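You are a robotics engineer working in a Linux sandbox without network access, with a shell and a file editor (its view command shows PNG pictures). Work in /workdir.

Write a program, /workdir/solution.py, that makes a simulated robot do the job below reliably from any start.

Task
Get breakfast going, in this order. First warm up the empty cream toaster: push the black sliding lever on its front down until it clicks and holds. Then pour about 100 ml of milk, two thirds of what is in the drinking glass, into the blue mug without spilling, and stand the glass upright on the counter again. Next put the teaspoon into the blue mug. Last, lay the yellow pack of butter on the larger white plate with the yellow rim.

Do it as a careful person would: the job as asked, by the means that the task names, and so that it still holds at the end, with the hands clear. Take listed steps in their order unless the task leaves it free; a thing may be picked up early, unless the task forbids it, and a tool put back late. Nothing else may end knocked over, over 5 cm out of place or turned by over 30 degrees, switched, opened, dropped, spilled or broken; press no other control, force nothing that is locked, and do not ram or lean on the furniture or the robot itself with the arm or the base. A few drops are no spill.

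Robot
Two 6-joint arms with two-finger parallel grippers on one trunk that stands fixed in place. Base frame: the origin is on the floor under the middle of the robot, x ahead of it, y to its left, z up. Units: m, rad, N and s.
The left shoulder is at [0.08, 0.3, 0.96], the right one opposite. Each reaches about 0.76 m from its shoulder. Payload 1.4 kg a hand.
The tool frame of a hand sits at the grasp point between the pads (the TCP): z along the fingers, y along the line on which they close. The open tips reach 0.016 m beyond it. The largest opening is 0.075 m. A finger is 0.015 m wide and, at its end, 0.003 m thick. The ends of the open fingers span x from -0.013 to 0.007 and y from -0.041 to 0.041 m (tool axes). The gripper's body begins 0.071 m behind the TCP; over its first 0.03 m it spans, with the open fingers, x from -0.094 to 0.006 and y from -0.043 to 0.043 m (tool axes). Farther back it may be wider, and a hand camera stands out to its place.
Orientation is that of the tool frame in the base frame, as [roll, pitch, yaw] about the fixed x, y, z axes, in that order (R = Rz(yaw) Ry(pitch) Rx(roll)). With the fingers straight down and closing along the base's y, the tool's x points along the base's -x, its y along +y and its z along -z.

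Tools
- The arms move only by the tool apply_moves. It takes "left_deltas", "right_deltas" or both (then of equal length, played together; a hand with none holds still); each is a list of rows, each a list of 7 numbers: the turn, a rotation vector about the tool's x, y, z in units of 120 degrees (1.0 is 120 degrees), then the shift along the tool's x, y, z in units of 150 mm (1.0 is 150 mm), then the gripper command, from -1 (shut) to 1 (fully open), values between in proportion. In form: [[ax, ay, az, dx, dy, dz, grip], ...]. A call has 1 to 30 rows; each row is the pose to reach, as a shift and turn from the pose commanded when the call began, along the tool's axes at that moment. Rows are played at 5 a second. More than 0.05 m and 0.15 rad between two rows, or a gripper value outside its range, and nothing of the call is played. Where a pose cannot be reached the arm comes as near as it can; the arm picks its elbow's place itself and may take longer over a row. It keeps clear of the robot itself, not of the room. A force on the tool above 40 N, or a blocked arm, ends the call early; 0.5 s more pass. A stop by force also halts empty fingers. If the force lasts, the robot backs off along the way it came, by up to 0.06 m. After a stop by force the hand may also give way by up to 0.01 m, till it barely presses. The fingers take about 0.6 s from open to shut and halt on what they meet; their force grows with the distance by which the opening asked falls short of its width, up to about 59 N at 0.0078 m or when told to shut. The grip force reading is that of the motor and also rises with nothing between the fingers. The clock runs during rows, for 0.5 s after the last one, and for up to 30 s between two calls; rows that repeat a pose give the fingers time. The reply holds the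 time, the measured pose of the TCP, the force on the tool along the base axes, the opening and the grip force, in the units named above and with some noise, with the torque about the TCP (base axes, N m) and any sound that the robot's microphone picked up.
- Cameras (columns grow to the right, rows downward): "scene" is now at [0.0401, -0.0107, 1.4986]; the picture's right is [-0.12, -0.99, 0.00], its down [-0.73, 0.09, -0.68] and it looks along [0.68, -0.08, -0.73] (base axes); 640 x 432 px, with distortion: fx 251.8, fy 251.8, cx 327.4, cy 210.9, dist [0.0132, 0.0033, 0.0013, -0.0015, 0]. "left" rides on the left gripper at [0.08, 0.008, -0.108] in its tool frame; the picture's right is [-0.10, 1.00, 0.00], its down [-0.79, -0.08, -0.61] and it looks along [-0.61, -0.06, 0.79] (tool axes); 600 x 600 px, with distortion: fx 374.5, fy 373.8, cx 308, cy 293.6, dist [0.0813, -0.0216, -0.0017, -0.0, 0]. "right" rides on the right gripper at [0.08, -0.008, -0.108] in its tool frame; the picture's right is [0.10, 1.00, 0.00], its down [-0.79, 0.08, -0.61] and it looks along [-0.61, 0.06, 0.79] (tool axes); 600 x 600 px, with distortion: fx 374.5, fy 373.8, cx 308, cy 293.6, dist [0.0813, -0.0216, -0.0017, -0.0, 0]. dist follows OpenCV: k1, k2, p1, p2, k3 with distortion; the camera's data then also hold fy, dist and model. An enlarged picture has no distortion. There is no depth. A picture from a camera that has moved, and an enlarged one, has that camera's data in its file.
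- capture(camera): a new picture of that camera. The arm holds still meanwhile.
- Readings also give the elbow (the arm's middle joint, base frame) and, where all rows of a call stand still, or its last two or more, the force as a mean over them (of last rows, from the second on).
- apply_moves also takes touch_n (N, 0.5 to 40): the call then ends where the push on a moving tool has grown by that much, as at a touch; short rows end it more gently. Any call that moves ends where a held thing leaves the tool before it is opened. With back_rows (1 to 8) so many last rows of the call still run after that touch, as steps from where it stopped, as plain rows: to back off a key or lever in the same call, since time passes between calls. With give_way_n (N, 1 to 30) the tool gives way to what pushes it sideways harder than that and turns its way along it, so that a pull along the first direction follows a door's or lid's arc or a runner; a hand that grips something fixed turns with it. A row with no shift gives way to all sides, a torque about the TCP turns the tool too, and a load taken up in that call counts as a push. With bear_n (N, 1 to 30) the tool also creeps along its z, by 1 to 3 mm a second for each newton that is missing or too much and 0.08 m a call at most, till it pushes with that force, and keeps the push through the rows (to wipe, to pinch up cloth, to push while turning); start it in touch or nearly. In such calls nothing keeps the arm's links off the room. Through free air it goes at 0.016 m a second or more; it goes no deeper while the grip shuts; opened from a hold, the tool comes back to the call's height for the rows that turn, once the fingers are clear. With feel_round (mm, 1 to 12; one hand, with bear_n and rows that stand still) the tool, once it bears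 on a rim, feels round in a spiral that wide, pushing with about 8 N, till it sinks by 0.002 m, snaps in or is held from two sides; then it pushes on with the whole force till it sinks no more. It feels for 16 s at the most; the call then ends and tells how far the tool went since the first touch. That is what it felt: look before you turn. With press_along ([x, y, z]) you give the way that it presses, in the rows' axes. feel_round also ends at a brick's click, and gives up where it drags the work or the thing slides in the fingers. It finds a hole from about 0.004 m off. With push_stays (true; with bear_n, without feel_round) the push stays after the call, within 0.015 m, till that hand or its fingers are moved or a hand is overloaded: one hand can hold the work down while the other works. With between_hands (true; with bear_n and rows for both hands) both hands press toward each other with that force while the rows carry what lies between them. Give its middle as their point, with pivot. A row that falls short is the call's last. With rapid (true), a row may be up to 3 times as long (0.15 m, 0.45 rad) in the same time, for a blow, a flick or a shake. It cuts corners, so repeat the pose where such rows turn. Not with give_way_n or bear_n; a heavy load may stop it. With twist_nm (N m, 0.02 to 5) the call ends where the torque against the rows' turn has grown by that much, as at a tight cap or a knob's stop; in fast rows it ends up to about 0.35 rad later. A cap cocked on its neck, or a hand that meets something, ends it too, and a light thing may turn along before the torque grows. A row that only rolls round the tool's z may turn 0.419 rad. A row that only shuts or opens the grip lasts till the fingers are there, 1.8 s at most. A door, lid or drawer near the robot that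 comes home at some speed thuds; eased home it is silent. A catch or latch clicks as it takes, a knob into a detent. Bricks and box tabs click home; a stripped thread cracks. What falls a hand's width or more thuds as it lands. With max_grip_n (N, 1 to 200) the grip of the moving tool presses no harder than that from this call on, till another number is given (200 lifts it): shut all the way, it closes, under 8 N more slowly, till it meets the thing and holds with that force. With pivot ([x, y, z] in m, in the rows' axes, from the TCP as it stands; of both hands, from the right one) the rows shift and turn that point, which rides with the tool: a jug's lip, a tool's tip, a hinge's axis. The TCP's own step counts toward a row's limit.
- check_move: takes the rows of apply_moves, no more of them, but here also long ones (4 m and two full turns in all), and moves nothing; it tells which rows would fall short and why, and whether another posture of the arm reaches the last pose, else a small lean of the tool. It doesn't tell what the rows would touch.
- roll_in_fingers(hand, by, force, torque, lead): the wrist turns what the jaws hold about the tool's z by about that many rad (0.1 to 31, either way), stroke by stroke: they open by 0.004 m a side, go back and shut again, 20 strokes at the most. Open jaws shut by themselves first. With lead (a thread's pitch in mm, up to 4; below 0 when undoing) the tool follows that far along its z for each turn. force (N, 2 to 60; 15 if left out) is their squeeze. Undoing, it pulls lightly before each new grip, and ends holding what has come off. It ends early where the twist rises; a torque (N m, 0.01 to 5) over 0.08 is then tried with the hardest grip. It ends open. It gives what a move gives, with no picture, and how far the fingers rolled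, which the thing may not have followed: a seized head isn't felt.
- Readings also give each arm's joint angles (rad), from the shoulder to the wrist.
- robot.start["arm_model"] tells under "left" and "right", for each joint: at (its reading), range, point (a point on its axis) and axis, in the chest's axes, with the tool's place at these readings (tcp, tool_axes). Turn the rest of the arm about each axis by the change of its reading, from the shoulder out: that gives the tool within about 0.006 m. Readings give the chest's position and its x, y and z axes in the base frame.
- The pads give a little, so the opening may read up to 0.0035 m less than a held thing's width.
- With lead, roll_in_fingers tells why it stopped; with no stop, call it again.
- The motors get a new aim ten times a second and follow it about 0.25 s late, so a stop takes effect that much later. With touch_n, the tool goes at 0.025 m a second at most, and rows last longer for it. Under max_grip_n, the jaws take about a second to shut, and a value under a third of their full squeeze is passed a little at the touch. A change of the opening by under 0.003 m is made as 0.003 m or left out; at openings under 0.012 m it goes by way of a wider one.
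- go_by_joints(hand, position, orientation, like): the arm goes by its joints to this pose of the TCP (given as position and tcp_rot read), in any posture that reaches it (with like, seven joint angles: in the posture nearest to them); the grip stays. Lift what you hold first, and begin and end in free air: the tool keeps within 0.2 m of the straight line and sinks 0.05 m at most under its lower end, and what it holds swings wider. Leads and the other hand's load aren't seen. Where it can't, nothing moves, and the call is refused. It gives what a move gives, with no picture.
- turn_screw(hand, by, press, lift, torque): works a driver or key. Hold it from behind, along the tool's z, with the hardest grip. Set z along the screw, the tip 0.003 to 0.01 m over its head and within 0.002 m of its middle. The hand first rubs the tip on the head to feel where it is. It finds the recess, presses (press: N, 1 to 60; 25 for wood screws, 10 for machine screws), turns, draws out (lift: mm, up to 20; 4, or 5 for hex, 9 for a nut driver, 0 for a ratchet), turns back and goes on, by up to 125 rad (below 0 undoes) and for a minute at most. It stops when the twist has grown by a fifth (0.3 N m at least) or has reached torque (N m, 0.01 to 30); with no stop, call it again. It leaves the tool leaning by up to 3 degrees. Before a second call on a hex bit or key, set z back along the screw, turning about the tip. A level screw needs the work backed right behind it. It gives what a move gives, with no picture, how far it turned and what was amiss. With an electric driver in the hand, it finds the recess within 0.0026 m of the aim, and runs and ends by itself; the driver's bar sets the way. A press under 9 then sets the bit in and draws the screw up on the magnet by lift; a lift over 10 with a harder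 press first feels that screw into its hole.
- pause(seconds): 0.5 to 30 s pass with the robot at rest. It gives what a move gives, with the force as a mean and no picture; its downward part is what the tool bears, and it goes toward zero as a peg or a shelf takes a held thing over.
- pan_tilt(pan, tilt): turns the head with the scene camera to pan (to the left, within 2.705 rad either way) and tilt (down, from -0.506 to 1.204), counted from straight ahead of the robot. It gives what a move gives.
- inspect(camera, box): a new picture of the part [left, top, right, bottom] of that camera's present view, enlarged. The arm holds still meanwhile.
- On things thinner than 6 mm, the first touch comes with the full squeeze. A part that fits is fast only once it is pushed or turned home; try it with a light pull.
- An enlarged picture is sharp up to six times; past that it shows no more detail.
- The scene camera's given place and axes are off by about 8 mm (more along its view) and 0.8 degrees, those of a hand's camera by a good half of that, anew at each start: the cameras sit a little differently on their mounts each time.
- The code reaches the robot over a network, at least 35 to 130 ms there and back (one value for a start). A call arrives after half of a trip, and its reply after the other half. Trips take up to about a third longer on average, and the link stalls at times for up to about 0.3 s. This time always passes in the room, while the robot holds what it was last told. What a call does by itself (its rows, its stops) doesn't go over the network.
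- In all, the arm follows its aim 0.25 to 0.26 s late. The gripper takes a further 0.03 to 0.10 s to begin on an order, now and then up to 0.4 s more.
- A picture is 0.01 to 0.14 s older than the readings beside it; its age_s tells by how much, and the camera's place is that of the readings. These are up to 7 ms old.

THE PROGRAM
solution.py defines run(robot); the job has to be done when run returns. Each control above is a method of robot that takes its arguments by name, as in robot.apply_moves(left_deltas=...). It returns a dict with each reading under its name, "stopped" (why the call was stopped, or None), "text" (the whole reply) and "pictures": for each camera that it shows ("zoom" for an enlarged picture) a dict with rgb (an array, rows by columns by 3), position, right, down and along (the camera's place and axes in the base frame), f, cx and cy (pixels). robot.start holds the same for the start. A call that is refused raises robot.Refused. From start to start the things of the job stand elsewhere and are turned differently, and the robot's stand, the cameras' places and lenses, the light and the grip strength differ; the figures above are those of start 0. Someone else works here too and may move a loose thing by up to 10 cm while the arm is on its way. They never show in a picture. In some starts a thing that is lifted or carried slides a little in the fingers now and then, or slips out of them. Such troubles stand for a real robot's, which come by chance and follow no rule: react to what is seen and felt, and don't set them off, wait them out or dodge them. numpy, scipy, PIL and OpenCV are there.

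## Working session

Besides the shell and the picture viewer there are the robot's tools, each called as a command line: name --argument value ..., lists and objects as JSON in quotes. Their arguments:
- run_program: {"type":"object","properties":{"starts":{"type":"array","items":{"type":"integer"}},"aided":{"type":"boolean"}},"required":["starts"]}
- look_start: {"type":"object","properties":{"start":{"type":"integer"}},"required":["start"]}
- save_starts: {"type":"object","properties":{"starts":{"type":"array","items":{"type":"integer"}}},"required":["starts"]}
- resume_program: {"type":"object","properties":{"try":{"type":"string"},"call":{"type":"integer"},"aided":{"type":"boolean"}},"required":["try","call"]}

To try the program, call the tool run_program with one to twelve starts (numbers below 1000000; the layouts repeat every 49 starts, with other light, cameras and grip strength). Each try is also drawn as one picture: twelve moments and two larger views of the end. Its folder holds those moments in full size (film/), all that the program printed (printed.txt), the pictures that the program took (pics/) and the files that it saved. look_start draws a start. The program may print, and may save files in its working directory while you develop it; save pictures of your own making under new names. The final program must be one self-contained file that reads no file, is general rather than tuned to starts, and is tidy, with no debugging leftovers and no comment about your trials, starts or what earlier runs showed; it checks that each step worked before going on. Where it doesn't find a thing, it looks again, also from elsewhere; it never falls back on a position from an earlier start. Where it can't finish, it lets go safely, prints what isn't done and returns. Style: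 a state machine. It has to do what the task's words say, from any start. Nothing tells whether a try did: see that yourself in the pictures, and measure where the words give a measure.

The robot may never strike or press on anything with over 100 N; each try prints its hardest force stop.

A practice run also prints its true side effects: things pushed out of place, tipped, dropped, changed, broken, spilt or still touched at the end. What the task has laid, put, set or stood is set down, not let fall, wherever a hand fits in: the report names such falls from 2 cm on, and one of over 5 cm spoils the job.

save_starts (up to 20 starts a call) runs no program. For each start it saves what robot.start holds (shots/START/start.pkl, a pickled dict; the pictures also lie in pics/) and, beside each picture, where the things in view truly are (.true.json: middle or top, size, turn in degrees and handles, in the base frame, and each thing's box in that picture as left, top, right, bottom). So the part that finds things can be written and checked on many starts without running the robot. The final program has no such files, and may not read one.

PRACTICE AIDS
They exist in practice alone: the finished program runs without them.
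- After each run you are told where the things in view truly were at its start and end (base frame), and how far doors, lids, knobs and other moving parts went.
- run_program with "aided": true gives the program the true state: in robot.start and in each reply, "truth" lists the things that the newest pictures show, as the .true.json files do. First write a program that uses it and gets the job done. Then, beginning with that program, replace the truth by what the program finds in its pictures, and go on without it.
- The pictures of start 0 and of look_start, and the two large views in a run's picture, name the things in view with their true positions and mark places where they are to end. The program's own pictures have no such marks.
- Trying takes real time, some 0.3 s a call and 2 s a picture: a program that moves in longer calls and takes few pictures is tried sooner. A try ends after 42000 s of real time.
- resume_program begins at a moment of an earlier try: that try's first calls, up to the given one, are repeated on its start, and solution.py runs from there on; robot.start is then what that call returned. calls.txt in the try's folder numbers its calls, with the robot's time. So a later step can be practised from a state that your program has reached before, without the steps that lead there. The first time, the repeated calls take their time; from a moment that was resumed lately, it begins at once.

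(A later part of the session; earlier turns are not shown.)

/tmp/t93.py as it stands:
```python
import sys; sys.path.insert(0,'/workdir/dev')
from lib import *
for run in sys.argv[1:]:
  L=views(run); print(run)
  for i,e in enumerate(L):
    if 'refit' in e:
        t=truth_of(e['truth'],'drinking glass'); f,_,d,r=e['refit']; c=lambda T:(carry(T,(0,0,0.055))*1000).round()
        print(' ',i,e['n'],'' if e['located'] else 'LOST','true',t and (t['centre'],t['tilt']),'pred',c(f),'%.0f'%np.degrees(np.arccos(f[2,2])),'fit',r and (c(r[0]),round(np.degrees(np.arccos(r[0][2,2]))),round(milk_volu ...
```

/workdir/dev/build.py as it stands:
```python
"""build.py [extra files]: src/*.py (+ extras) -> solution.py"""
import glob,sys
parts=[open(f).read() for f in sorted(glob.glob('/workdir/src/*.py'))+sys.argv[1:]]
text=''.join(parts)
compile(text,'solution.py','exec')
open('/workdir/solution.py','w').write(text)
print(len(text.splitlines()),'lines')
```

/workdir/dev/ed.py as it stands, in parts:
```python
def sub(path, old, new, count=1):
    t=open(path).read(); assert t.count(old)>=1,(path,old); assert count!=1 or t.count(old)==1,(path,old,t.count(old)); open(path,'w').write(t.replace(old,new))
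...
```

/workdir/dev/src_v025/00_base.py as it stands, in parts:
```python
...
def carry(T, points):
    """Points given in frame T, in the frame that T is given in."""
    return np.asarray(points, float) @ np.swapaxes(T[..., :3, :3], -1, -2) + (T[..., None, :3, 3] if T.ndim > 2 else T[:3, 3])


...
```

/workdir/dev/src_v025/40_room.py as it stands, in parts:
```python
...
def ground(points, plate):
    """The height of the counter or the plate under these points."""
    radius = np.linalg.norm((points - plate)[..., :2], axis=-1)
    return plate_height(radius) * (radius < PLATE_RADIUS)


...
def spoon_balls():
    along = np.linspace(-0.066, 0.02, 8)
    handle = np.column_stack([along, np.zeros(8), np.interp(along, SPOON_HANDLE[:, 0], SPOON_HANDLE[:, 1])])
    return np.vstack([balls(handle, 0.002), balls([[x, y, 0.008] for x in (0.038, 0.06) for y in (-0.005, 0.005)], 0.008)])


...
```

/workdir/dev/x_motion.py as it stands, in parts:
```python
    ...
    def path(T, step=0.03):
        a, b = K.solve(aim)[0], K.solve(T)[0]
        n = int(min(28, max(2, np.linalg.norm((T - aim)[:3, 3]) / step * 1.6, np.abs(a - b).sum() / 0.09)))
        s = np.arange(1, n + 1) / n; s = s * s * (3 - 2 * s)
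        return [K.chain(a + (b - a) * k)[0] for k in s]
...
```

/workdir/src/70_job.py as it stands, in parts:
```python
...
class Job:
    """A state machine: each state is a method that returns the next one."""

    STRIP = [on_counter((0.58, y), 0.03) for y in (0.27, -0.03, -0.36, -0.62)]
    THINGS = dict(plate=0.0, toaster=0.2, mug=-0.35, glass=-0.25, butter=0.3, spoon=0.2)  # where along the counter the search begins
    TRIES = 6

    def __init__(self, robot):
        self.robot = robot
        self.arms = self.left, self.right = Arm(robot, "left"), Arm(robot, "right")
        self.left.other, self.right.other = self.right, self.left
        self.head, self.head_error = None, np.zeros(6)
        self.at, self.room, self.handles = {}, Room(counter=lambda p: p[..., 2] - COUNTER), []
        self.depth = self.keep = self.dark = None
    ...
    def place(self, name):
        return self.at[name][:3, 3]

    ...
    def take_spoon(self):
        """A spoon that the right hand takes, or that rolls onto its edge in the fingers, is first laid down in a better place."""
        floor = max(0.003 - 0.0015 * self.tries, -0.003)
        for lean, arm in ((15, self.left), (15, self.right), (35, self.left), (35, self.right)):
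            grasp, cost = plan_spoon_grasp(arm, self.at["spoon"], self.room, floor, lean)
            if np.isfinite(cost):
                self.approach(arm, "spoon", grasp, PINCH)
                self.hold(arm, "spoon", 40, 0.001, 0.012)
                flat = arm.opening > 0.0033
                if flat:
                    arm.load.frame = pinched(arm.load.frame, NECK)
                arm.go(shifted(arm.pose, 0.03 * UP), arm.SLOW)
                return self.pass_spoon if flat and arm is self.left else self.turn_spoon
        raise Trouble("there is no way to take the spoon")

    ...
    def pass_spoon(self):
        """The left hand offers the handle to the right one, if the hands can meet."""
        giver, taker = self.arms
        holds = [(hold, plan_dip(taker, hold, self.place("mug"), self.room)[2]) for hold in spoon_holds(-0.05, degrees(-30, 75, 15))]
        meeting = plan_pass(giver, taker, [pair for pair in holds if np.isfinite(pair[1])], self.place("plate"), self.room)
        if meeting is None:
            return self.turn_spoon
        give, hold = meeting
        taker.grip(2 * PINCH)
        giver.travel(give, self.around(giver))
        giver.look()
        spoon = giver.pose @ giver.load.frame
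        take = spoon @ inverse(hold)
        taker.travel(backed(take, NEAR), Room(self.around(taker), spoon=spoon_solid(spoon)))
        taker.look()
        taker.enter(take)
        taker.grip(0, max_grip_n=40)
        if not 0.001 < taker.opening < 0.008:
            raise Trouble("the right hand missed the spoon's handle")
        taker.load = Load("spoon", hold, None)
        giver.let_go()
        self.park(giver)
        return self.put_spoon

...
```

```bash
cd /workdir; python3 - <<'E'
import sys; sys.path.insert(0,'/workdir/dev')
from ed import *
J='/workdir/src/70_job.py'
sub(J,"if not 0.001 < taker.opening < 0.008:","if not 0.001 < taker.opening < 0.0095:")
sub(J,"TRIES = 6","TRIES = 8")
sub(J,'''"""A spoon that the right hand takes, or that rolls onto its edge in the fingers, is first laid down in a better place."""
        floor = max(0.003 - 0.0015 * self.tries, -0.003)
''','''"""A spoon that the right hand takes, that lies aslant or that rolls onto its edge in the fingers is first laid down in a better place."""
        floor = max(0.003 - 0.0015 * self.tries, -0.003)
        level = np.ptp(ground(carry(self.at["spoon"], spoon_balls()[:, :3]), self.place("plate"))) < 0.006
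''')
sub(J,"if flat and arm is self.left else","if level and flat and arm is self.left else")
E
python3 dev/undefined.py; python3 dev/build.py dev/x_rec.py; rm -rf dev/src_v029; cp -r src dev/src_v029; cat src/20_plate.py src/23_toaster.py | head -100
```

```text
undefined []
unused []
attrs? {'items'}
2069 lines, longest 157
2140 lines


# ---------------------------------------------------------------- finding things
def ring_points(view, centre):
    """Pixels along the middle of the plate's yellow ring."""
    tint, radii = view.tint("yellow"), RING_RADIUS + np.linspace(-0.022, 0.022, 45)
    pixels = view.project(np.stack([circle(r, RING_HEIGHT, 96) for r in radii], 1) + on_counter(centre))
    weight = (sample(tint, pixels) - 0.3).clip(0, 0.15) / 0.15
    width = weight.sum(1)
    good = view.shows(pixels).all(1) & (width > 8) & (width < 26) & (weight[:, [0, -1]].sum(1) == 0)
    return (pixels * weight[..., None]).sum(1)[good] / width[good, None]


def find_plate(view):
    """The middle of the plate with the yellow rim."""
    grid = Grid((0.25, -0.9), (1.0, 0.8), 0.004)
    yellow = (grid.draw(view, view.tint("yellow"), RING_HEIGHT)[0] > 0.35).astype(np.float32)
    radius = np.hypot(*(np.indices((71, 71)) - 35)) * grid.cell
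    ring, inside = np.abs(radius - RING_RADIUS) < 0.005, radius < RING_RADIUS - 0.018
    score = cv2.filter2D(yellow, -1, ring / ring.sum() - inside / inside.sum(), borderType=cv2.BORDER_CONSTANT)
    if score.max() < 0.4:
        return None
    centre = grid.place(np.unravel_index(score.argmax(), score.shape))[:2]
    points = view.drop(ring_points(view, centre), RING_HEIGHT)[:, :2]
    if len(points) < 25:
        return None
    misfit = lambda c: np.linalg.norm(points - c, axis=1) - RING_RADIUS
    return on_counter(optimize.least_squares(misfit, centre, loss="soft_l1", f_scale=0.001).x)


def seat_head(view, plate):
    """The step that corrects the head camera's tilt and height, so that the plate's ring is round and true to size."""
    first, pixels = view.T, ring_points(view, plate)

    def misfit(x):
        view.T = nudged(first, np.array([0, 0, *x[2:], 0]))
        miss = np.linalg.norm(view.drop(pixels, RING_HEIGHT)[:, :2] - x[:2], axis=1) - RING_RADIUS
        return np.concatenate([miss / 0.0006, x[2:] / [0.008, 0.012, 0.012]])

    x = optimize.least_squares(misfit, [*plate[:2], 0, 0, 0], loss="soft_l1", x_scale=0.01).x
    view.T = first
    return np.array([0, 0, *x[2:], 0])


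def toaster_marks():
    """For the slot, the dial and the button: points on them and on the cream beside them. The toaster's x is out of its front."""
    marks = [([[0, 0, h] for h in heights], [[0, y, h] for h in heights for y in (-0.008, 0.008)]) for heights in ((0.1, 0.11), (0.118, 0.126))]
    ring = circle(1, 0, 8)[:, [2, 0, 1]]
    marks.append((0.008 * ring + [0.001, 0.0295, 0.037], 0.017 * ring[:5] + [0, 0.0295, 0.037]))
    marks.append((0.003 * ring + [0, -0.030, 0.037], 0.011 * ring + [0, -0.030, 0.037]))
    return marks


def contrast_of(view, image, marks, T):
    """How much darker each mark is than what is beside it, with the marks carried by the frames T."""
    levels = [[sample(image, view.project(carry(T, points))) for points in mark] for mark in marks]
    return np.array([(np.sort(light)[..., :3].mean(-1) - dark.mean(-1)) / (light.mean(-1) + 20) for dark, light in levels])


def find_toaster(view):
    """The frame on the counter under the slot of the toaster's lever."""
    marks = toaster_marks()
    x, y, yaw = combinations(np.arange(0.5, 0.86, 0.005), np.arange(-0.1, 0.5, 0.003), degrees(150, 210, 20))
    frames = pose(np.column_stack([x, y, np.full(len(x), COUNTER)]), turn(np.outer(yaw, UP)))
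    contrast = contrast_of(view, blur(view.grey, 0.002 / view.pixel_size(on_counter((0.68, 0.2), 0.1))), marks, frames)
    best = (contrast.min(0) + contrast.mean(0)).argmax()
    toaster, contrast = seat_toaster([view], frames[best])
    return toaster if contrast > 0.35 else None


def seat_toaster(views, toaster):
    """The toaster's frame that fits its marks best, and the contrast of the faintest one in the first view."""
    marks, x = toaster_marks(), np.array([*toaster[:2, 3], bearing(toaster[:3, 0])])
    for width in (0.004, 0.002):
        images = [blur(view.grey, width / view.pixel_size(toaster[:3, 3] + 0.1 * UP)) for view in views]
        shown = [[mark for mark in marks if view.shows(view.project(carry(toaster, mark[1]))).all()] or marks for view in views]
        cost = lambda x: -sum(contrast_of(*seen, lying(x)).sum() for seen in zip(views, images, shown))
        x = simplex(cost, x, [width, width, 0.1]).x
    return lying(x), contrast_of(views[0], views[0].grey, shown[0], lying(x)).min()


def lever_drop(view, toaster):
    """How far the lever is down, or None if it doesn't show."""
    drops = np.arange(-0.01, LEVER_TRAVEL + 0.012, 0.001)
    knob = [[x, y, LEVER_TOP + h] for y in (-0.01, 0.01) for x, h in ((0.002, -0.001), (0.01, -0.001), (0.018, -0.003), (0.02, -0.009))]
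    beside = [[0.01, y, LEVER_TOP + h] for y in (-0.025, 0.025) for h in (0.002, -0.003, -0.008)]
    contrast = contrast_of(view, view.grey, [(knob, beside)], pose(np.outer(-drops, UP)) @ toaster)[0]
    return np.median(drops[contrast > 0.9 * contrast.max()]) if contrast.max() > 0.3 else None
```

```bash
cd /workdir; ls; ls dev | head -80; wc -l src/*.py
```

```text
dev
pics
runs
shots
solution.py
src
start0
after.py
again.py
build.py
ed.py
head.py
ik.py
kin.py
layouts.py
lib.py
ls.py
mix.py
moves.py
pourx.py
prep.py
replay.py
see.py
show.py
src_v012
src_v018
src_v021
src_v022
src_v025
src_v029
survey.py
t22.py
t23.py
t27.py
t32.py
t36.py
tile.py
undefined.py
world.py
x_force.py
x_lever.py
x_motion.py
x_rec.py
   146 src/00_base.py
   208 src/10_view.py
    42 src/20_plate.py
    79 src/21_spoon.py
   210 src/22_solids.py
    46 src/23_toaster.py
   113 src/30_kin.py
   129 src/40_room.py
   321 src/50_arm.py
   294 src/60_plans.py
   481 src/70_job.py
  2069 total
```

```bash
cd /workdir; cat dev/x_rec.py; python3 dev/build.py dev/x_rec.py; diff -r src dev/src_v029 && echo same; cat src/70_job.py
```

```text
import pickle as _pk, traceback as _tb
np.set_printoptions(precision=4, suppress=True, linewidth=200)
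_LOG, _CALLS = [], []
def _say(*a): print(*a, end=' ')
class _Rec:
    def __init__(s, robot): s._r = robot; s.start = robot.start; s.Refused = robot.Refused; s.n = 0; s.truth = None; s.t = 0
    def __getattr__(s, name):
        f = getattr(s._r, name)
        def call(**kw):
            r = f(**kw); s.n += 1
            s.truth = r.get('truth') or s.truth; s.t = r.get('time_s', s.t)
            _CALLS.append(dict(n=s.n, name=name, kw=kw, text=r['text'], age={k: p.get('age_s') for k, p in (r.get('pictures') or {}).items()}, by=[e.name for e in _tb.extract_stack()[-7:-1]]))
            if r.get('stopped') and 'left the tool' not in r['stopped']: _say("[%d stop]" % s.n)
            for line in r['text'].splitlines():
                if 'sound' in line.lower() or 'heard' in line.lower(): _say('[%d %s]' % (s.n, line))
            return r
        return call
def _by():
    names = [e.name for e in _tb.extract_stack()[:-2]]
    return [n for n in names if n not in ('g', 'confirm', 'enter', '<genexpr>', 'spot')][-1]
def _keep(cls, name, cam):
    f = getattr(cls, name)
    def g(self, *a, **k):
        n0 = self.robot.n; self._found = []
        v = f(self, *a, **k)
        e = dict(cam=cam(self), view=v, n=self.robot.n, truth=self.robot.truth, by=_by(), free=np.packbits(v.free), T=v.T.copy(), located=None)
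        if cls is Arm:
            e.update(pose=self.pose, read=self.read, mount=self.mount, opening=self.opening, load=self.load and self.load.frame.copy(), located=_FOUND[-1] is not None, found=list(_FOUND[-(self.robot.n - n0):]))
            if self.robot.n - n0 > 1: _say('twice(%s)' % ','.join('-' if x is None else '%.0f' % (1000 * np.linalg.norm(x[0][:3])) for x in e['found']))
        _LOG.append(e)
        return v
    setattr(cls, name, g)
_FOUND = []
def _after(cls, name, tell):
    f = getattr(cls, name)
    def g(self, *a, **k):
        r = f(self, *a, **k); tell(self, r, *a); return r
    g.__name__ = name
    setattr(cls, name, g)
_after(CounterMap, 'locate', lambda s, r, *a: _FOUND.append(r))
_keep(Arm, 'look', lambda s: s.side); _keep(Job, 'zoom', lambda s: 'zoom')
_after(Job, 'hold', lambda s, r, arm, name, *a: _say('%s %.1f' % (name, 1000 * arm.opening)))
_after(Job, 'pass_spoon', lambda s, r: _say('pass %.1f' % (1000 * s.right.opening) if r == s.put_spoon else 'no-pass'))
_after(Job, 'turn_butter', lambda s, r: _say('turned'))
_after(Job, 'pour_milk', lambda s, r: r == s.pour_milk and _say('left %.0f/%.0f' % (milk_volume(s.depth), s.keep)))
_spot = Job.spot
def spot(self, name, view, *a, **k):
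    before = self.at.get(name); r = _spot(self, name, view, *a, **k)
    _LOG[-1].setdefault('spots', []).append((name, before, self.at[name] if r else None))
    if name == 'butter' and _tb.extract_stack()[-2].name == 'hold': _say('held(%s)' % ('%.0f' % (1000 * np.linalg.norm((before - self.at[name])[:3, 3])) if r else '-'))
    return r
Job.spot = spot
_dark = dark_in_mug
def dark_in_mug(view, foot):
    d = _dark(view, foot); _say('dark %.0f' % (1e6 * d)); return d
_refit = refit_glass
def refit_glass(view, frame, axis, depth):
    r = _refit(view, frame, axis, depth); _LOG[-1]['refit'] = (frame, axis, depth, r)
    if r is None or moved(frame, r[0]) > 0.005: _say('slid %s' % (r and '%.0f' % (1000 * moved(frame, r[0]))))
    return r
_run = run
def run(robot):
    rec = _Rec(robot)
    try: _run(rec)
    except Exception: _tb.print_exc(file=__import__('sys').stdout)
    for e in _LOG:
        v = e.pop('view'); e.update(jpg=cv2.imencode('.jpg', v.rgb, [cv2.IMWRITE_JPEG_QUALITY, 97, cv2.IMWRITE_JPEG_SAMPLING_FACTOR, cv2.IMWRITE_JPEG_SAMPLING_FACTOR_444])[1], K=v.K)
    _say('lost %d/%d' % (sum(e['located'] is False for e in _LOG), sum(e['cam'] != 'zoom' for e in _LOG)))
    _pk.dump(_LOG, open('log.pkl', 'wb')); _pk.dump(_CALLS, open('calls.pkl', 'wb'))
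2140 lines
same


# ---------------------------------------------------------------- the job
class Job:
    """A state machine: each state is a method that returns the next one."""

    STRIP = [on_counter((0.58, y), 0.03) for y in (0.27, -0.03, -0.36, -0.62)]
    THINGS = dict(plate=0.0, toaster=0.2, mug=-0.35, glass=-0.25, butter=0.3, spoon=0.2)  # where along the counter the search begins
    TRIES = 8

    def __init__(self, robot):
        self.robot = robot
        self.arms = self.left, self.right = Arm(robot, "left"), Arm(robot, "right")
        self.left.other, self.right.other = self.right, self.left
        self.head, self.head_error = None, np.zeros(6)
        self.at, self.room, self.handles = {}, Room(counter=lambda p: p[..., 2] - COUNTER), []
        self.depth = self.keep = self.dark = None
        self.pours, self.poured, self.dipped = 0, False, False
        self.steps = [("look over the counter", self.surveyed, self.survey),
                      ("push the toaster's lever down", self.toaster_is_on, self.press_lever),
                      ("pour the milk and stand the glass on the counter", self.milk_is_poured, self.take_glass),
                      ("put the teaspoon into the mug", self.spoon_is_in, self.take_spoon),
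                      ("lay the butter on the plate", self.butter_is_on, self.take_butter)]
        self.tries = self.troubles = 0

    def run(self):
        state = self.next_step
        while state:
            try:
                state = state()
            except (Trouble, self.robot.Refused, ValueError, cv2.error) as trouble:
                print(f"{state.__name__}: {trouble}")
                self.troubles += 1
                state = None if state == self.give_up else self.recover if self.troubles < 2 * self.TRIES else self.give_up

    # ------------------------------------------------------------ seeing
    def place(self, name):
        return self.at[name][:3, 3]

    def zoom(self, point, half=0.16):
        """The head's enlarged view of so many metres to either side of a point, without what the arms hide."""
        (column, row), width = self.head.project(point), half / self.head.pixel_size(point)
        box = np.clip([column - width, row - 0.675 * width, column + width, row + 0.675 * width], 0, self.head.free.shape[::-1] * 2)
        view = View(self.robot.inspect(camera="scene", box=[int(edge) for edge in box])["pictures"]["zoom"])
        view.T = nudged(view.T, self.head_error)
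        view.hide(self.left.parts() + self.right.parts(), 8)
        return view

    def note(self, name, frame):
        if name == "butter" and name in self.at and frame[:3, 0] @ self.at[name][:3, 0] < 0:
            frame = frame @ pose(R=turn(np.pi * UP))
        solids = dict(plate=plate_solid, toaster=toaster_solid, glass=glass_solid, butter=butter_solid, spoon=spoon_solid)
        self.at[name], self.room[name] = frame, mug_solid(frame, self.handles) if name == "mug" else solids[name](frame)

    def note_left(self, arm, load):
        """Notes that a load has come to rest under the place where the hand has it."""
        frame = arm.pose @ load.frame
        yaw = 0.0 if load.name == "glass" else bearing(frame[:3, 0])
        self.note(load.name, lying([*frame[:2, 3], yaw], ground(frame[:3, 3], self.place("plate"))))

    def find(self, name, view, near, reach):
        """The frame of a thing that the view shows, or None."""
        last, plate = self.at.get(name), self.at.get("plate", np.eye(4))[:3, 3]
        if name == "toaster":
            return find_toaster(view)
        if name == "plate":
            found = find_plate(view)
            return None if found is None else pose(found)
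        if name == "mug":
            found = find_mug(view, [near])
            if found:
                still = last is not None and moved(last, pose(found[0])) < 0.008
                both = np.intersect1d(self.handles, found[1]) if still else []
                self.handles = both if len(both) else found[1]
            return found and pose(found[0])
        if name == "glass":
            found = find_glass(view, [(near, self.depth)] if self.depth else [])
            self.depth = found[1] if found else self.depth
            return found and pose(found[0])
        if name == "butter":
            return find_butter(view, plate, last)
        return find_spoon(view, near, reach, plate, self.left.map, last)

    def spot(self, name, view, near=None, reach=0.12):
        """Looks for a thing in a view and notes its place; tells whether it was found."""
        frame = self.find(name, view, self.place(name) if near is None else near, reach)
        if frame is not None:
            self.note(name, frame)
        return frame is not None

    def glance(self, name):
        return self.spot(name, self.zoom(self.place(name) + 0.03 * UP))

    def haunts(self, name):
        """Points all over the counter, those first that are nearest to where a thing is expected."""
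        expected = self.place(name) if name in self.at else on_counter((0.55, self.THINGS[name]))
        points = [on_counter((x, y)) for x in (0.54, 0.68) for y in np.arange(0.36, -0.7, -0.16)]
        return sorted(points, key=lambda point: np.linalg.norm(point - expected))

    def scan(self, name):
        """Looks for a thing with the head: at its last place, then along the counter."""
        return name in self.at and self.glance(name) or any(self.spot(name, self.zoom(point + 0.03 * UP), point) for point in self.haunts(name))

    def seek(self, name):
        """Finds a thing: with the head, or else from the hands. A search in vain counts for several troubles."""
        if self.scan(name):
            return
        for point in self.haunts(name)[:6]:
            arm = self.left if point[1] > -0.1 else self.right
            arm.travel(arm.vantage(point, self.room, 1.35, 0.25), self.around(arm))
            found = self.spot(name, arm.look(), point, 0.15)
            self.park(arm)
            if found:
                return
        self.troubles += 3
        raise Trouble(f"the {name} is not to be seen")

    def watch_mug(self, arm, view):
        """Makes sure, as far as a hand's view shows it, that the mug is still in its place."""
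        view.hide([carry(self.at["glass"], glass_balls()[:, :3])] if "glass" in self.room else [], 12)
        view.hide([carry(arm.pose, arm.load.balls[:, :3])] if arm.load else [], 12)
        if self.troubles < 3 and mug_is_missing(view, self.place("mug")):
            self.spot("mug", view)
            raise Trouble("the mug is no longer where it was")

    # ------------------------------------------------------------ moves that the steps share
    def around(self, arm):
        """The room with the other hand in it."""
        return Room(self.room, hand=arm.other.solid(arm.other.pose, arm.other.opening))

    def parked(self, arm):
        side = np.sign(arm.kinematics.base[1])
        return pose((0.24, 0.52 * side, 1.0), tool_axes(0.9 * side, 1.3))

    def park(self, arm):
        if not arm.load and np.linalg.norm((self.parked(arm) - arm.pose)[:3, 3]) > 0.05:
            arm.travel(self.parked(arm), self.around(arm))
            arm.rebase()

    def ready(self, arm):
        """Calibrates a hand's camera with the fingertips in front of the plate."""
        for far, swing in ((0.25, 0), (0.23, 0.3), (0.27, -0.3)):
            if not arm.calibrated:
                arm.grip(OPEN)
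                arm.travel(arm.vantage(self.place("plate") + PLATE_FLOOR * UP, self.room, 1.2, far, 0.1, swing), self.room)
                arm.look(calibrating=True)

    def approach(self, arm, name, grasp, opening):
        """Brings the hand to a thing, looking at it again on the way."""
        planned = self.at[name]
        goal = lambda: self.at[name] @ inverse(planned) @ grasp

        def confirm():
            view = arm.look()
            seen = self.spot(name, view, reach=0.03)
            if moved(planned, self.at[name]) > 0.015 or not (seen or self.tries > 2):
                raise Trouble(f"the {name} is not seen where it was")
            if name == "glass":
                self.watch_mug(arm, view)

        if arm.asked != opening:
            arm.grip(opening)
        stretch = last_stretch(grasp, opening, self.room[name])
        arm.travel(arm.stand_off(grasp, stretch + 0.06, 0.03 * (name == "glass")), self.room)
        confirm()
        arm.go(backed(goal(), stretch), arm.STEADY)
        confirm()
        arm.enter(goal(), stretch)

    def hold(self, arm, name, force, least, most):
        """Shuts the fingers on a thing, whose width between them has to be within these bounds."""
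        arm.grip(0, max_grip_n=force)
        if not least < arm.opening < most:
            raise Trouble(f"the fingers missed the {name}")
        view, place = arm.look(), self.place(name)
        if name == "butter" and self.spot(name, view) and np.linalg.norm(self.place(name) - place) > 0.022:
            raise Trouble("the fingers have pushed the butter away")
        arm.load = Load(name, inverse(arm.pose) @ self.at[name], self.at[name])
        self.room.pop(name)

    def set_down(self, arm, goal):
        arm.lower(goal)
        self.note_left(arm, arm.load)
        arm.let_go()

    # ------------------------------------------------------------ states: the order of the steps
    def next_step(self):
        """Goes on with the first step that is not seen to be done."""
        while self.steps:
            _, done, begin = self.steps[0]
            if not done():
                self.tries += 1
                return begin if self.tries <= self.TRIES else self.give_up
            self.steps.pop(0)
            self.tries = self.troubles = 0
        return None

    def recover(self):
        """Draws the empty hands back, puts back what was picked up, and parks the arms. A spoon that was handed over stays in the hand."""
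        for arm in sorted(self.arms, key=lambda arm: arm.load is not None):
            if arm.dropped:
                self.note_left(arm, arm.dropped)
                arm.dropped = None
            if arm.load and arm.load.home is not None:
                goal = plan_rest(arm, self.room)
                arm.travel(shifted(goal, 0.02 * UP), self.around(arm), arm.STEADY, level=True)
                self.set_down(arm, goal)
            elif not arm.load and arm.entered is not None:
                arm.let_go()
        for arm in self.arms:
            self.park(arm)
        if self.right.load:
            self.seek("mug")
            return self.put_spoon
        return self.next_step

    def give_up(self):
        """Tells what is not done, and sets down what is still held."""
        for words, _, _ in self.steps:
            print("Not done:", words)
        for arm in self.arms:
            if arm.load:
                points = carry(arm.pose, arm.load.balls[:, :3])
                self.set_down(arm, shifted(arm.pose, -(points[:, 2] - COUNTER - ground(points, self.place("plate"))).min() * UP))
        return None

    # ------------------------------------------------------------ states: the counter
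    def surveyed(self):
        return all(name in self.at for name in self.THINGS)

    def survey(self):
        if self.head is None:
            for arm in self.arms:
                arm.follow([shifted(arm.pose, (min(0.3 - arm.pose[0, 3], 0), 0, 0.015)), self.parked(arm)], arm.FAST)
            self.robot.pan_tilt(pan=0.0, tilt=0.82)
            self.head = View(self.robot.capture(camera="scene")["pictures"]["scene"])
        self.head_error = np.zeros(6)
        tiles = [self.zoom(point, 0.25) for point in self.STRIP]
        for tile in tiles[1:2] + tiles:
            if (plate := find_plate(tile)) is not None:
                self.head_error = seat_head(tile, plate)
                break
        for tile in tiles:
            tile.T = nudged(tile.T, self.head_error)
        self.left.map = self.right.map = CounterMap(tiles)
        nearest = {name: np.abs(np.array(self.STRIP)[:, 1] - y).argmin() for name, y in self.THINGS.items()}
        missing = [name for name, k in nearest.items() if name == "spoon" or not self.spot(name, tiles[k], self.STRIP[k])]
        for name in missing:
            self.room["clutter"] = self.room.without("clutter").clutter(self.left.map)
            self.seek(name)
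        self.room["clutter"] = self.room.without("clutter").clutter(self.left.map)
        return self.next_step

    # ------------------------------------------------------------ states: the toaster
    def toaster_is_on(self):
        view = self.zoom(carry(self.at["toaster"], (0, 0, 0.1)), 0.18)
        if not self.spot("toaster", view):
            self.seek("toaster")
        drop = lever_drop(view, self.at["toaster"]) or 0.0
        self.room["lever"] = union(lever_solid(self.at["toaster"], 0), lever_solid(self.at["toaster"], drop))
        return drop > LEVER_TRAVEL - 0.015

    def press_lever(self):
        arm, toaster = self.left, self.at["toaster"]
        self.ready(arm)
        arm.grip(0)
        touch, out = plan_press(arm, toaster, self.room), NEAR * toaster[:3, 0]
        above = shifted(touch, 0.012 * UP)
        arm.travel(shifted(above, out), self.room)
        arm.look()
        arm.settle(shifted(above, out), 0.008)
        arm.go(above, arm.STEADY)
        arm.look()
        arm.settle(shifted(touch, 0.008 * UP), 0.002)
        arm.press(touch, LEVER_TRAVEL + min(0.006 * self.tries - 0.01, 0.016), min(14 + 4 * self.tries, 32))
        arm.let_go()
        self.park(arm)
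        return self.next_step

    # ------------------------------------------------------------ states: the milk
    def enough_poured(self):
        self.poured |= self.pours > 0 and milk_volume(self.depth) < self.keep + 8 + 8 * self.pours
        return self.poured

    def milk_is_poured(self):
        self.seek("glass")
        if self.enough_poured():
            return True
        self.seek("mug")
        return False

    def tilts(self):
        """The glass's tilt when the milk comes to its lip, and the one at which enough runs out within a second or two."""
        return tilt_keeping(milk_volume(self.depth)), tilt_keeping(self.keep) + 0.052

    def weigh_glass(self):
        """Sees how the glass sits in the fingers and how much milk it holds; gives the view.

        After a long slide the glass is taken to hang as low as it can, and has to be put back."""
        arm, view = self.right, self.right.look()
        frame = arm.pose @ arm.load.frame
        seen, depth = refit_glass(view, frame, arm.pose[:3, 1], self.depth) or (frame if self.tries > 2 else None, self.depth)
        if seen is None or max(moved(frame, seen) / 2, (frame - seen)[2, 3] + self.depth - depth) > 0.012:
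            arm.load.frame = inverse(arm.pose) @ shifted(frame, -np.clip(frame[2, 3] - COUNTER, 0, 0.045) * UP)
            raise Trouble("the glass is not as expected in the fingers")
        arm.load.frame, self.depth = inverse(arm.pose) @ seen, depth
        arm.load.fill(milk_volume(depth))
        return view

    def take_glass(self):
        arm = self.right
        self.ready(arm)
        if not self.pours:
            self.keep = np.mean([milk_volume(self.depth) - 100, milk_volume(self.depth) / 3])
        grasp = plan_glass_grasp(arm, self.place("glass"), self.place("mug"), self.room.without("glass"), *self.tilts())
        self.approach(arm, "glass", grasp, OPEN)
        self.hold(arm, "glass", 45, 2 * GLASS_RADIUS - 0.006, 2 * GLASS_RADIUS + 0.005)
        self.weigh_glass()
        arm.go(shifted(arm.pose, 0.035 * UP), arm.SLOW)
        self.watch_mug(arm, self.weigh_glass())
        return self.pour_milk

    def pour_milk(self):
        arm, glass, mug = self.right, self.right.load, self.place("mug")
        if self.enough_poured():
            return self.stand_glass
        brim, last = self.tilts()
        manner, cost = plan_pour(arm, inverse(glass.frame), arm.pose, mug, self.room, brim, last, 0.002)
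        if not np.isfinite(cost):
            raise Trouble("there is no way to pour")
        at = lambda tilt: pouring(mug, *manner, tilt, brim) @ inverse(glass.frame)
        arm.travel(at(0), self.room, arm.STEADY, level=True)
        self.watch_mug(arm, self.weigh_glass())
        poised = brim - 0.12
        arm.follow([at(tilt) for tilt in np.linspace(0, poised, 12)], arm.STEADY)
        try:
            self.watch_mug(arm, arm.look())
            arm.settle(at(poised), 0.003)
            offset, aims = between(arm.command(at(poised)), arm.aim), []
            for tilt in tipping(poised, last):
                glass.fill(np.interp(tilt, (brim, last), (milk_volume(self.depth), self.keep)))
                aims.append(nudged(arm.command(at(tilt)), offset))
            self.pours += 1
            arm.play(aims)
            self.robot.pause(seconds=1.5)
            self.depth *= self.keep / milk_volume(self.depth)
        finally:
            reached = np.arccos((arm.pose @ glass.frame)[2, 2])
            arm.proceed([at(tilt) for tilt in np.linspace(reached, 0, 16)], 0.022)
        self.weigh_glass()
        return self.pour_milk

    def stand_glass(self):
        arm = self.right
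        arm.travel(shifted(plan_rest(arm, self.room), 0.02 * UP), self.room, arm.STEADY, level=True)
        self.weigh_glass()
        self.set_down(arm, plan_rest(arm, self.room))
        self.park(arm)
        return self.next_step

    # ------------------------------------------------------------ states: the spoon
    def spoon_is_in(self):
        """It is when it was let go in there, and either more dark shows in the mug than before or it lies nowhere else."""
        self.seek("mug")
        dark = dark_in_mug(self.zoom(self.place("mug") + 0.03 * UP), self.place("mug"))
        if self.dipped and (dark > self.dark + 4e-5 or not self.scan("spoon")):
            return True
        self.dark, self.dipped = dark, False
        for name in ("plate", "butter"):
            self.glance(name)
        self.seek("spoon")
        return False

    def take_spoon(self):
        """A spoon that the right hand takes, that lies aslant or that rolls onto its edge in the fingers is first laid down in a better place."""
        floor = max(0.003 - 0.0015 * self.tries, -0.003)
        level = np.ptp(ground(carry(self.at["spoon"], spoon_balls()[:, :3]), self.place("plate"))) < 0.006
        for lean, arm in ((15, self.left), (15, self.right), (35, self.left), (35, self.right)):
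            grasp, cost = plan_spoon_grasp(arm, self.at["spoon"], self.room, floor, lean)
            if np.isfinite(cost):
                self.approach(arm, "spoon", grasp, PINCH)
                self.hold(arm, "spoon", 40, 0.001, 0.012)
                flat = arm.opening > 0.0033
                if flat:
                    arm.load.frame = pinched(arm.load.frame, NECK)
                arm.go(shifted(arm.pose, 0.03 * UP), arm.SLOW)
                return self.pass_spoon if level and flat and arm is self.left else self.turn_spoon
        raise Trouble("there is no way to take the spoon")

    def turn_spoon(self):
        arm = self.left if self.left.load else self.right
        goal = plan_spoon_lie(arm, self.left, self.place("plate"), self.room)
        arm.travel(shifted(goal, 0.03 * UP), self.room)
        self.set_down(arm, goal)
        self.park(arm)
        return self.next_step

    def pass_spoon(self):
        """The left hand offers the handle to the right one, if the hands can meet."""
        giver, taker = self.arms
        holds = [(hold, plan_dip(taker, hold, self.place("mug"), self.room)[2]) for hold in spoon_holds(-0.05, degrees(-30, 75, 15))]
        meeting = plan_pass(giver, taker, [pair for pair in holds if np.isfinite(pair[1])], self.place("plate"), self.room)
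        if meeting is None:
            return self.turn_spoon
        give, hold = meeting
        taker.grip(2 * PINCH)
        giver.travel(give, self.around(giver))
        giver.look()
        spoon = giver.pose @ giver.load.frame
        take = spoon @ inverse(hold)
        taker.travel(backed(take, NEAR), Room(self.around(taker), spoon=spoon_solid(spoon)))
        taker.look()
        taker.enter(take)
        taker.grip(0, max_grip_n=40)
        if not 0.001 < taker.opening < 0.0095:
            raise Trouble("the right hand missed the spoon's handle")
        taker.load = Load("spoon", hold, None)
        giver.let_go()
        self.park(giver)
        return self.put_spoon

    def put_spoon(self):
        arm = self.right
        self.glance("mug")
        over, inside, cost = plan_dip(arm, arm.load.frame, self.place("mug"), self.room)
        if not np.isfinite(cost):
            raise Trouble("there is no way to the mug")
        arm.travel(over, self.room)
        self.watch_mug(arm, arm.look())
        arm.settle(over, 0.003)
        arm.proceed([over, inside], arm.SLOW)
        self.at.pop("spoon")
        self.dipped = True
        arm.let_go()
        self.park(arm)
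        return self.next_step

    # ------------------------------------------------------------ states: the butter
    def butter_is_on(self):
        self.seek("plate")
        self.seek("butter")
        return np.linalg.norm((self.place("butter") - self.place("plate"))[:2]) < 0.05

    def take_butter(self):
        for arm in self.arms:
            grasp, cost = plan_butter_grasp(arm, self.at["butter"], self.place("plate"), self.room, BITE if self.tries < 4 else BITE / 3)
            if np.isfinite(cost):
                self.approach(arm, "butter", grasp, OPEN)
                self.hold(arm, "butter", 10, BUTTER[1] - 0.007, BUTTER[1] + 0.01)
                arm.load.frame = pinched(arm.load.frame, CORE)
                arm.go(shifted(arm.pose, 0.035 * UP), arm.SLOW)
                return self.lay_butter
        return self.turn_butter

    def turn_butter(self):
        arm, planned = self.left, self.at["butter"]
        path = plan_turn(arm, planned, self.place("plate"), self.room, BITE)
        self.approach(arm, "butter", path[0], 0)
        arm.proceed(self.at["butter"] @ inverse(planned) @ np.array(path), arm.SLOW)
        arm.let_go()
        self.park(arm)
        return self.next_step

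    def lay_butter(self):
        arm = self.left if self.left.load else self.right
        arm.look()
        for _ in range(3):
            plate = self.place("plate")
            goal, cost = plan_laying(arm, arm.load, plate, self.room)
            if not np.isfinite(cost):
                raise Trouble("there is no way to the plate")
            arm.travel(shifted(goal, 0.03 * UP), self.room, arm.STEADY, level=True)
            if not self.glance("plate") or np.linalg.norm(self.place("plate") - plate) < 0.008:
                break
        self.set_down(arm, goal)
        self.park(arm)
        return self.next_step


def run(robot):
    Job(robot).run()
```

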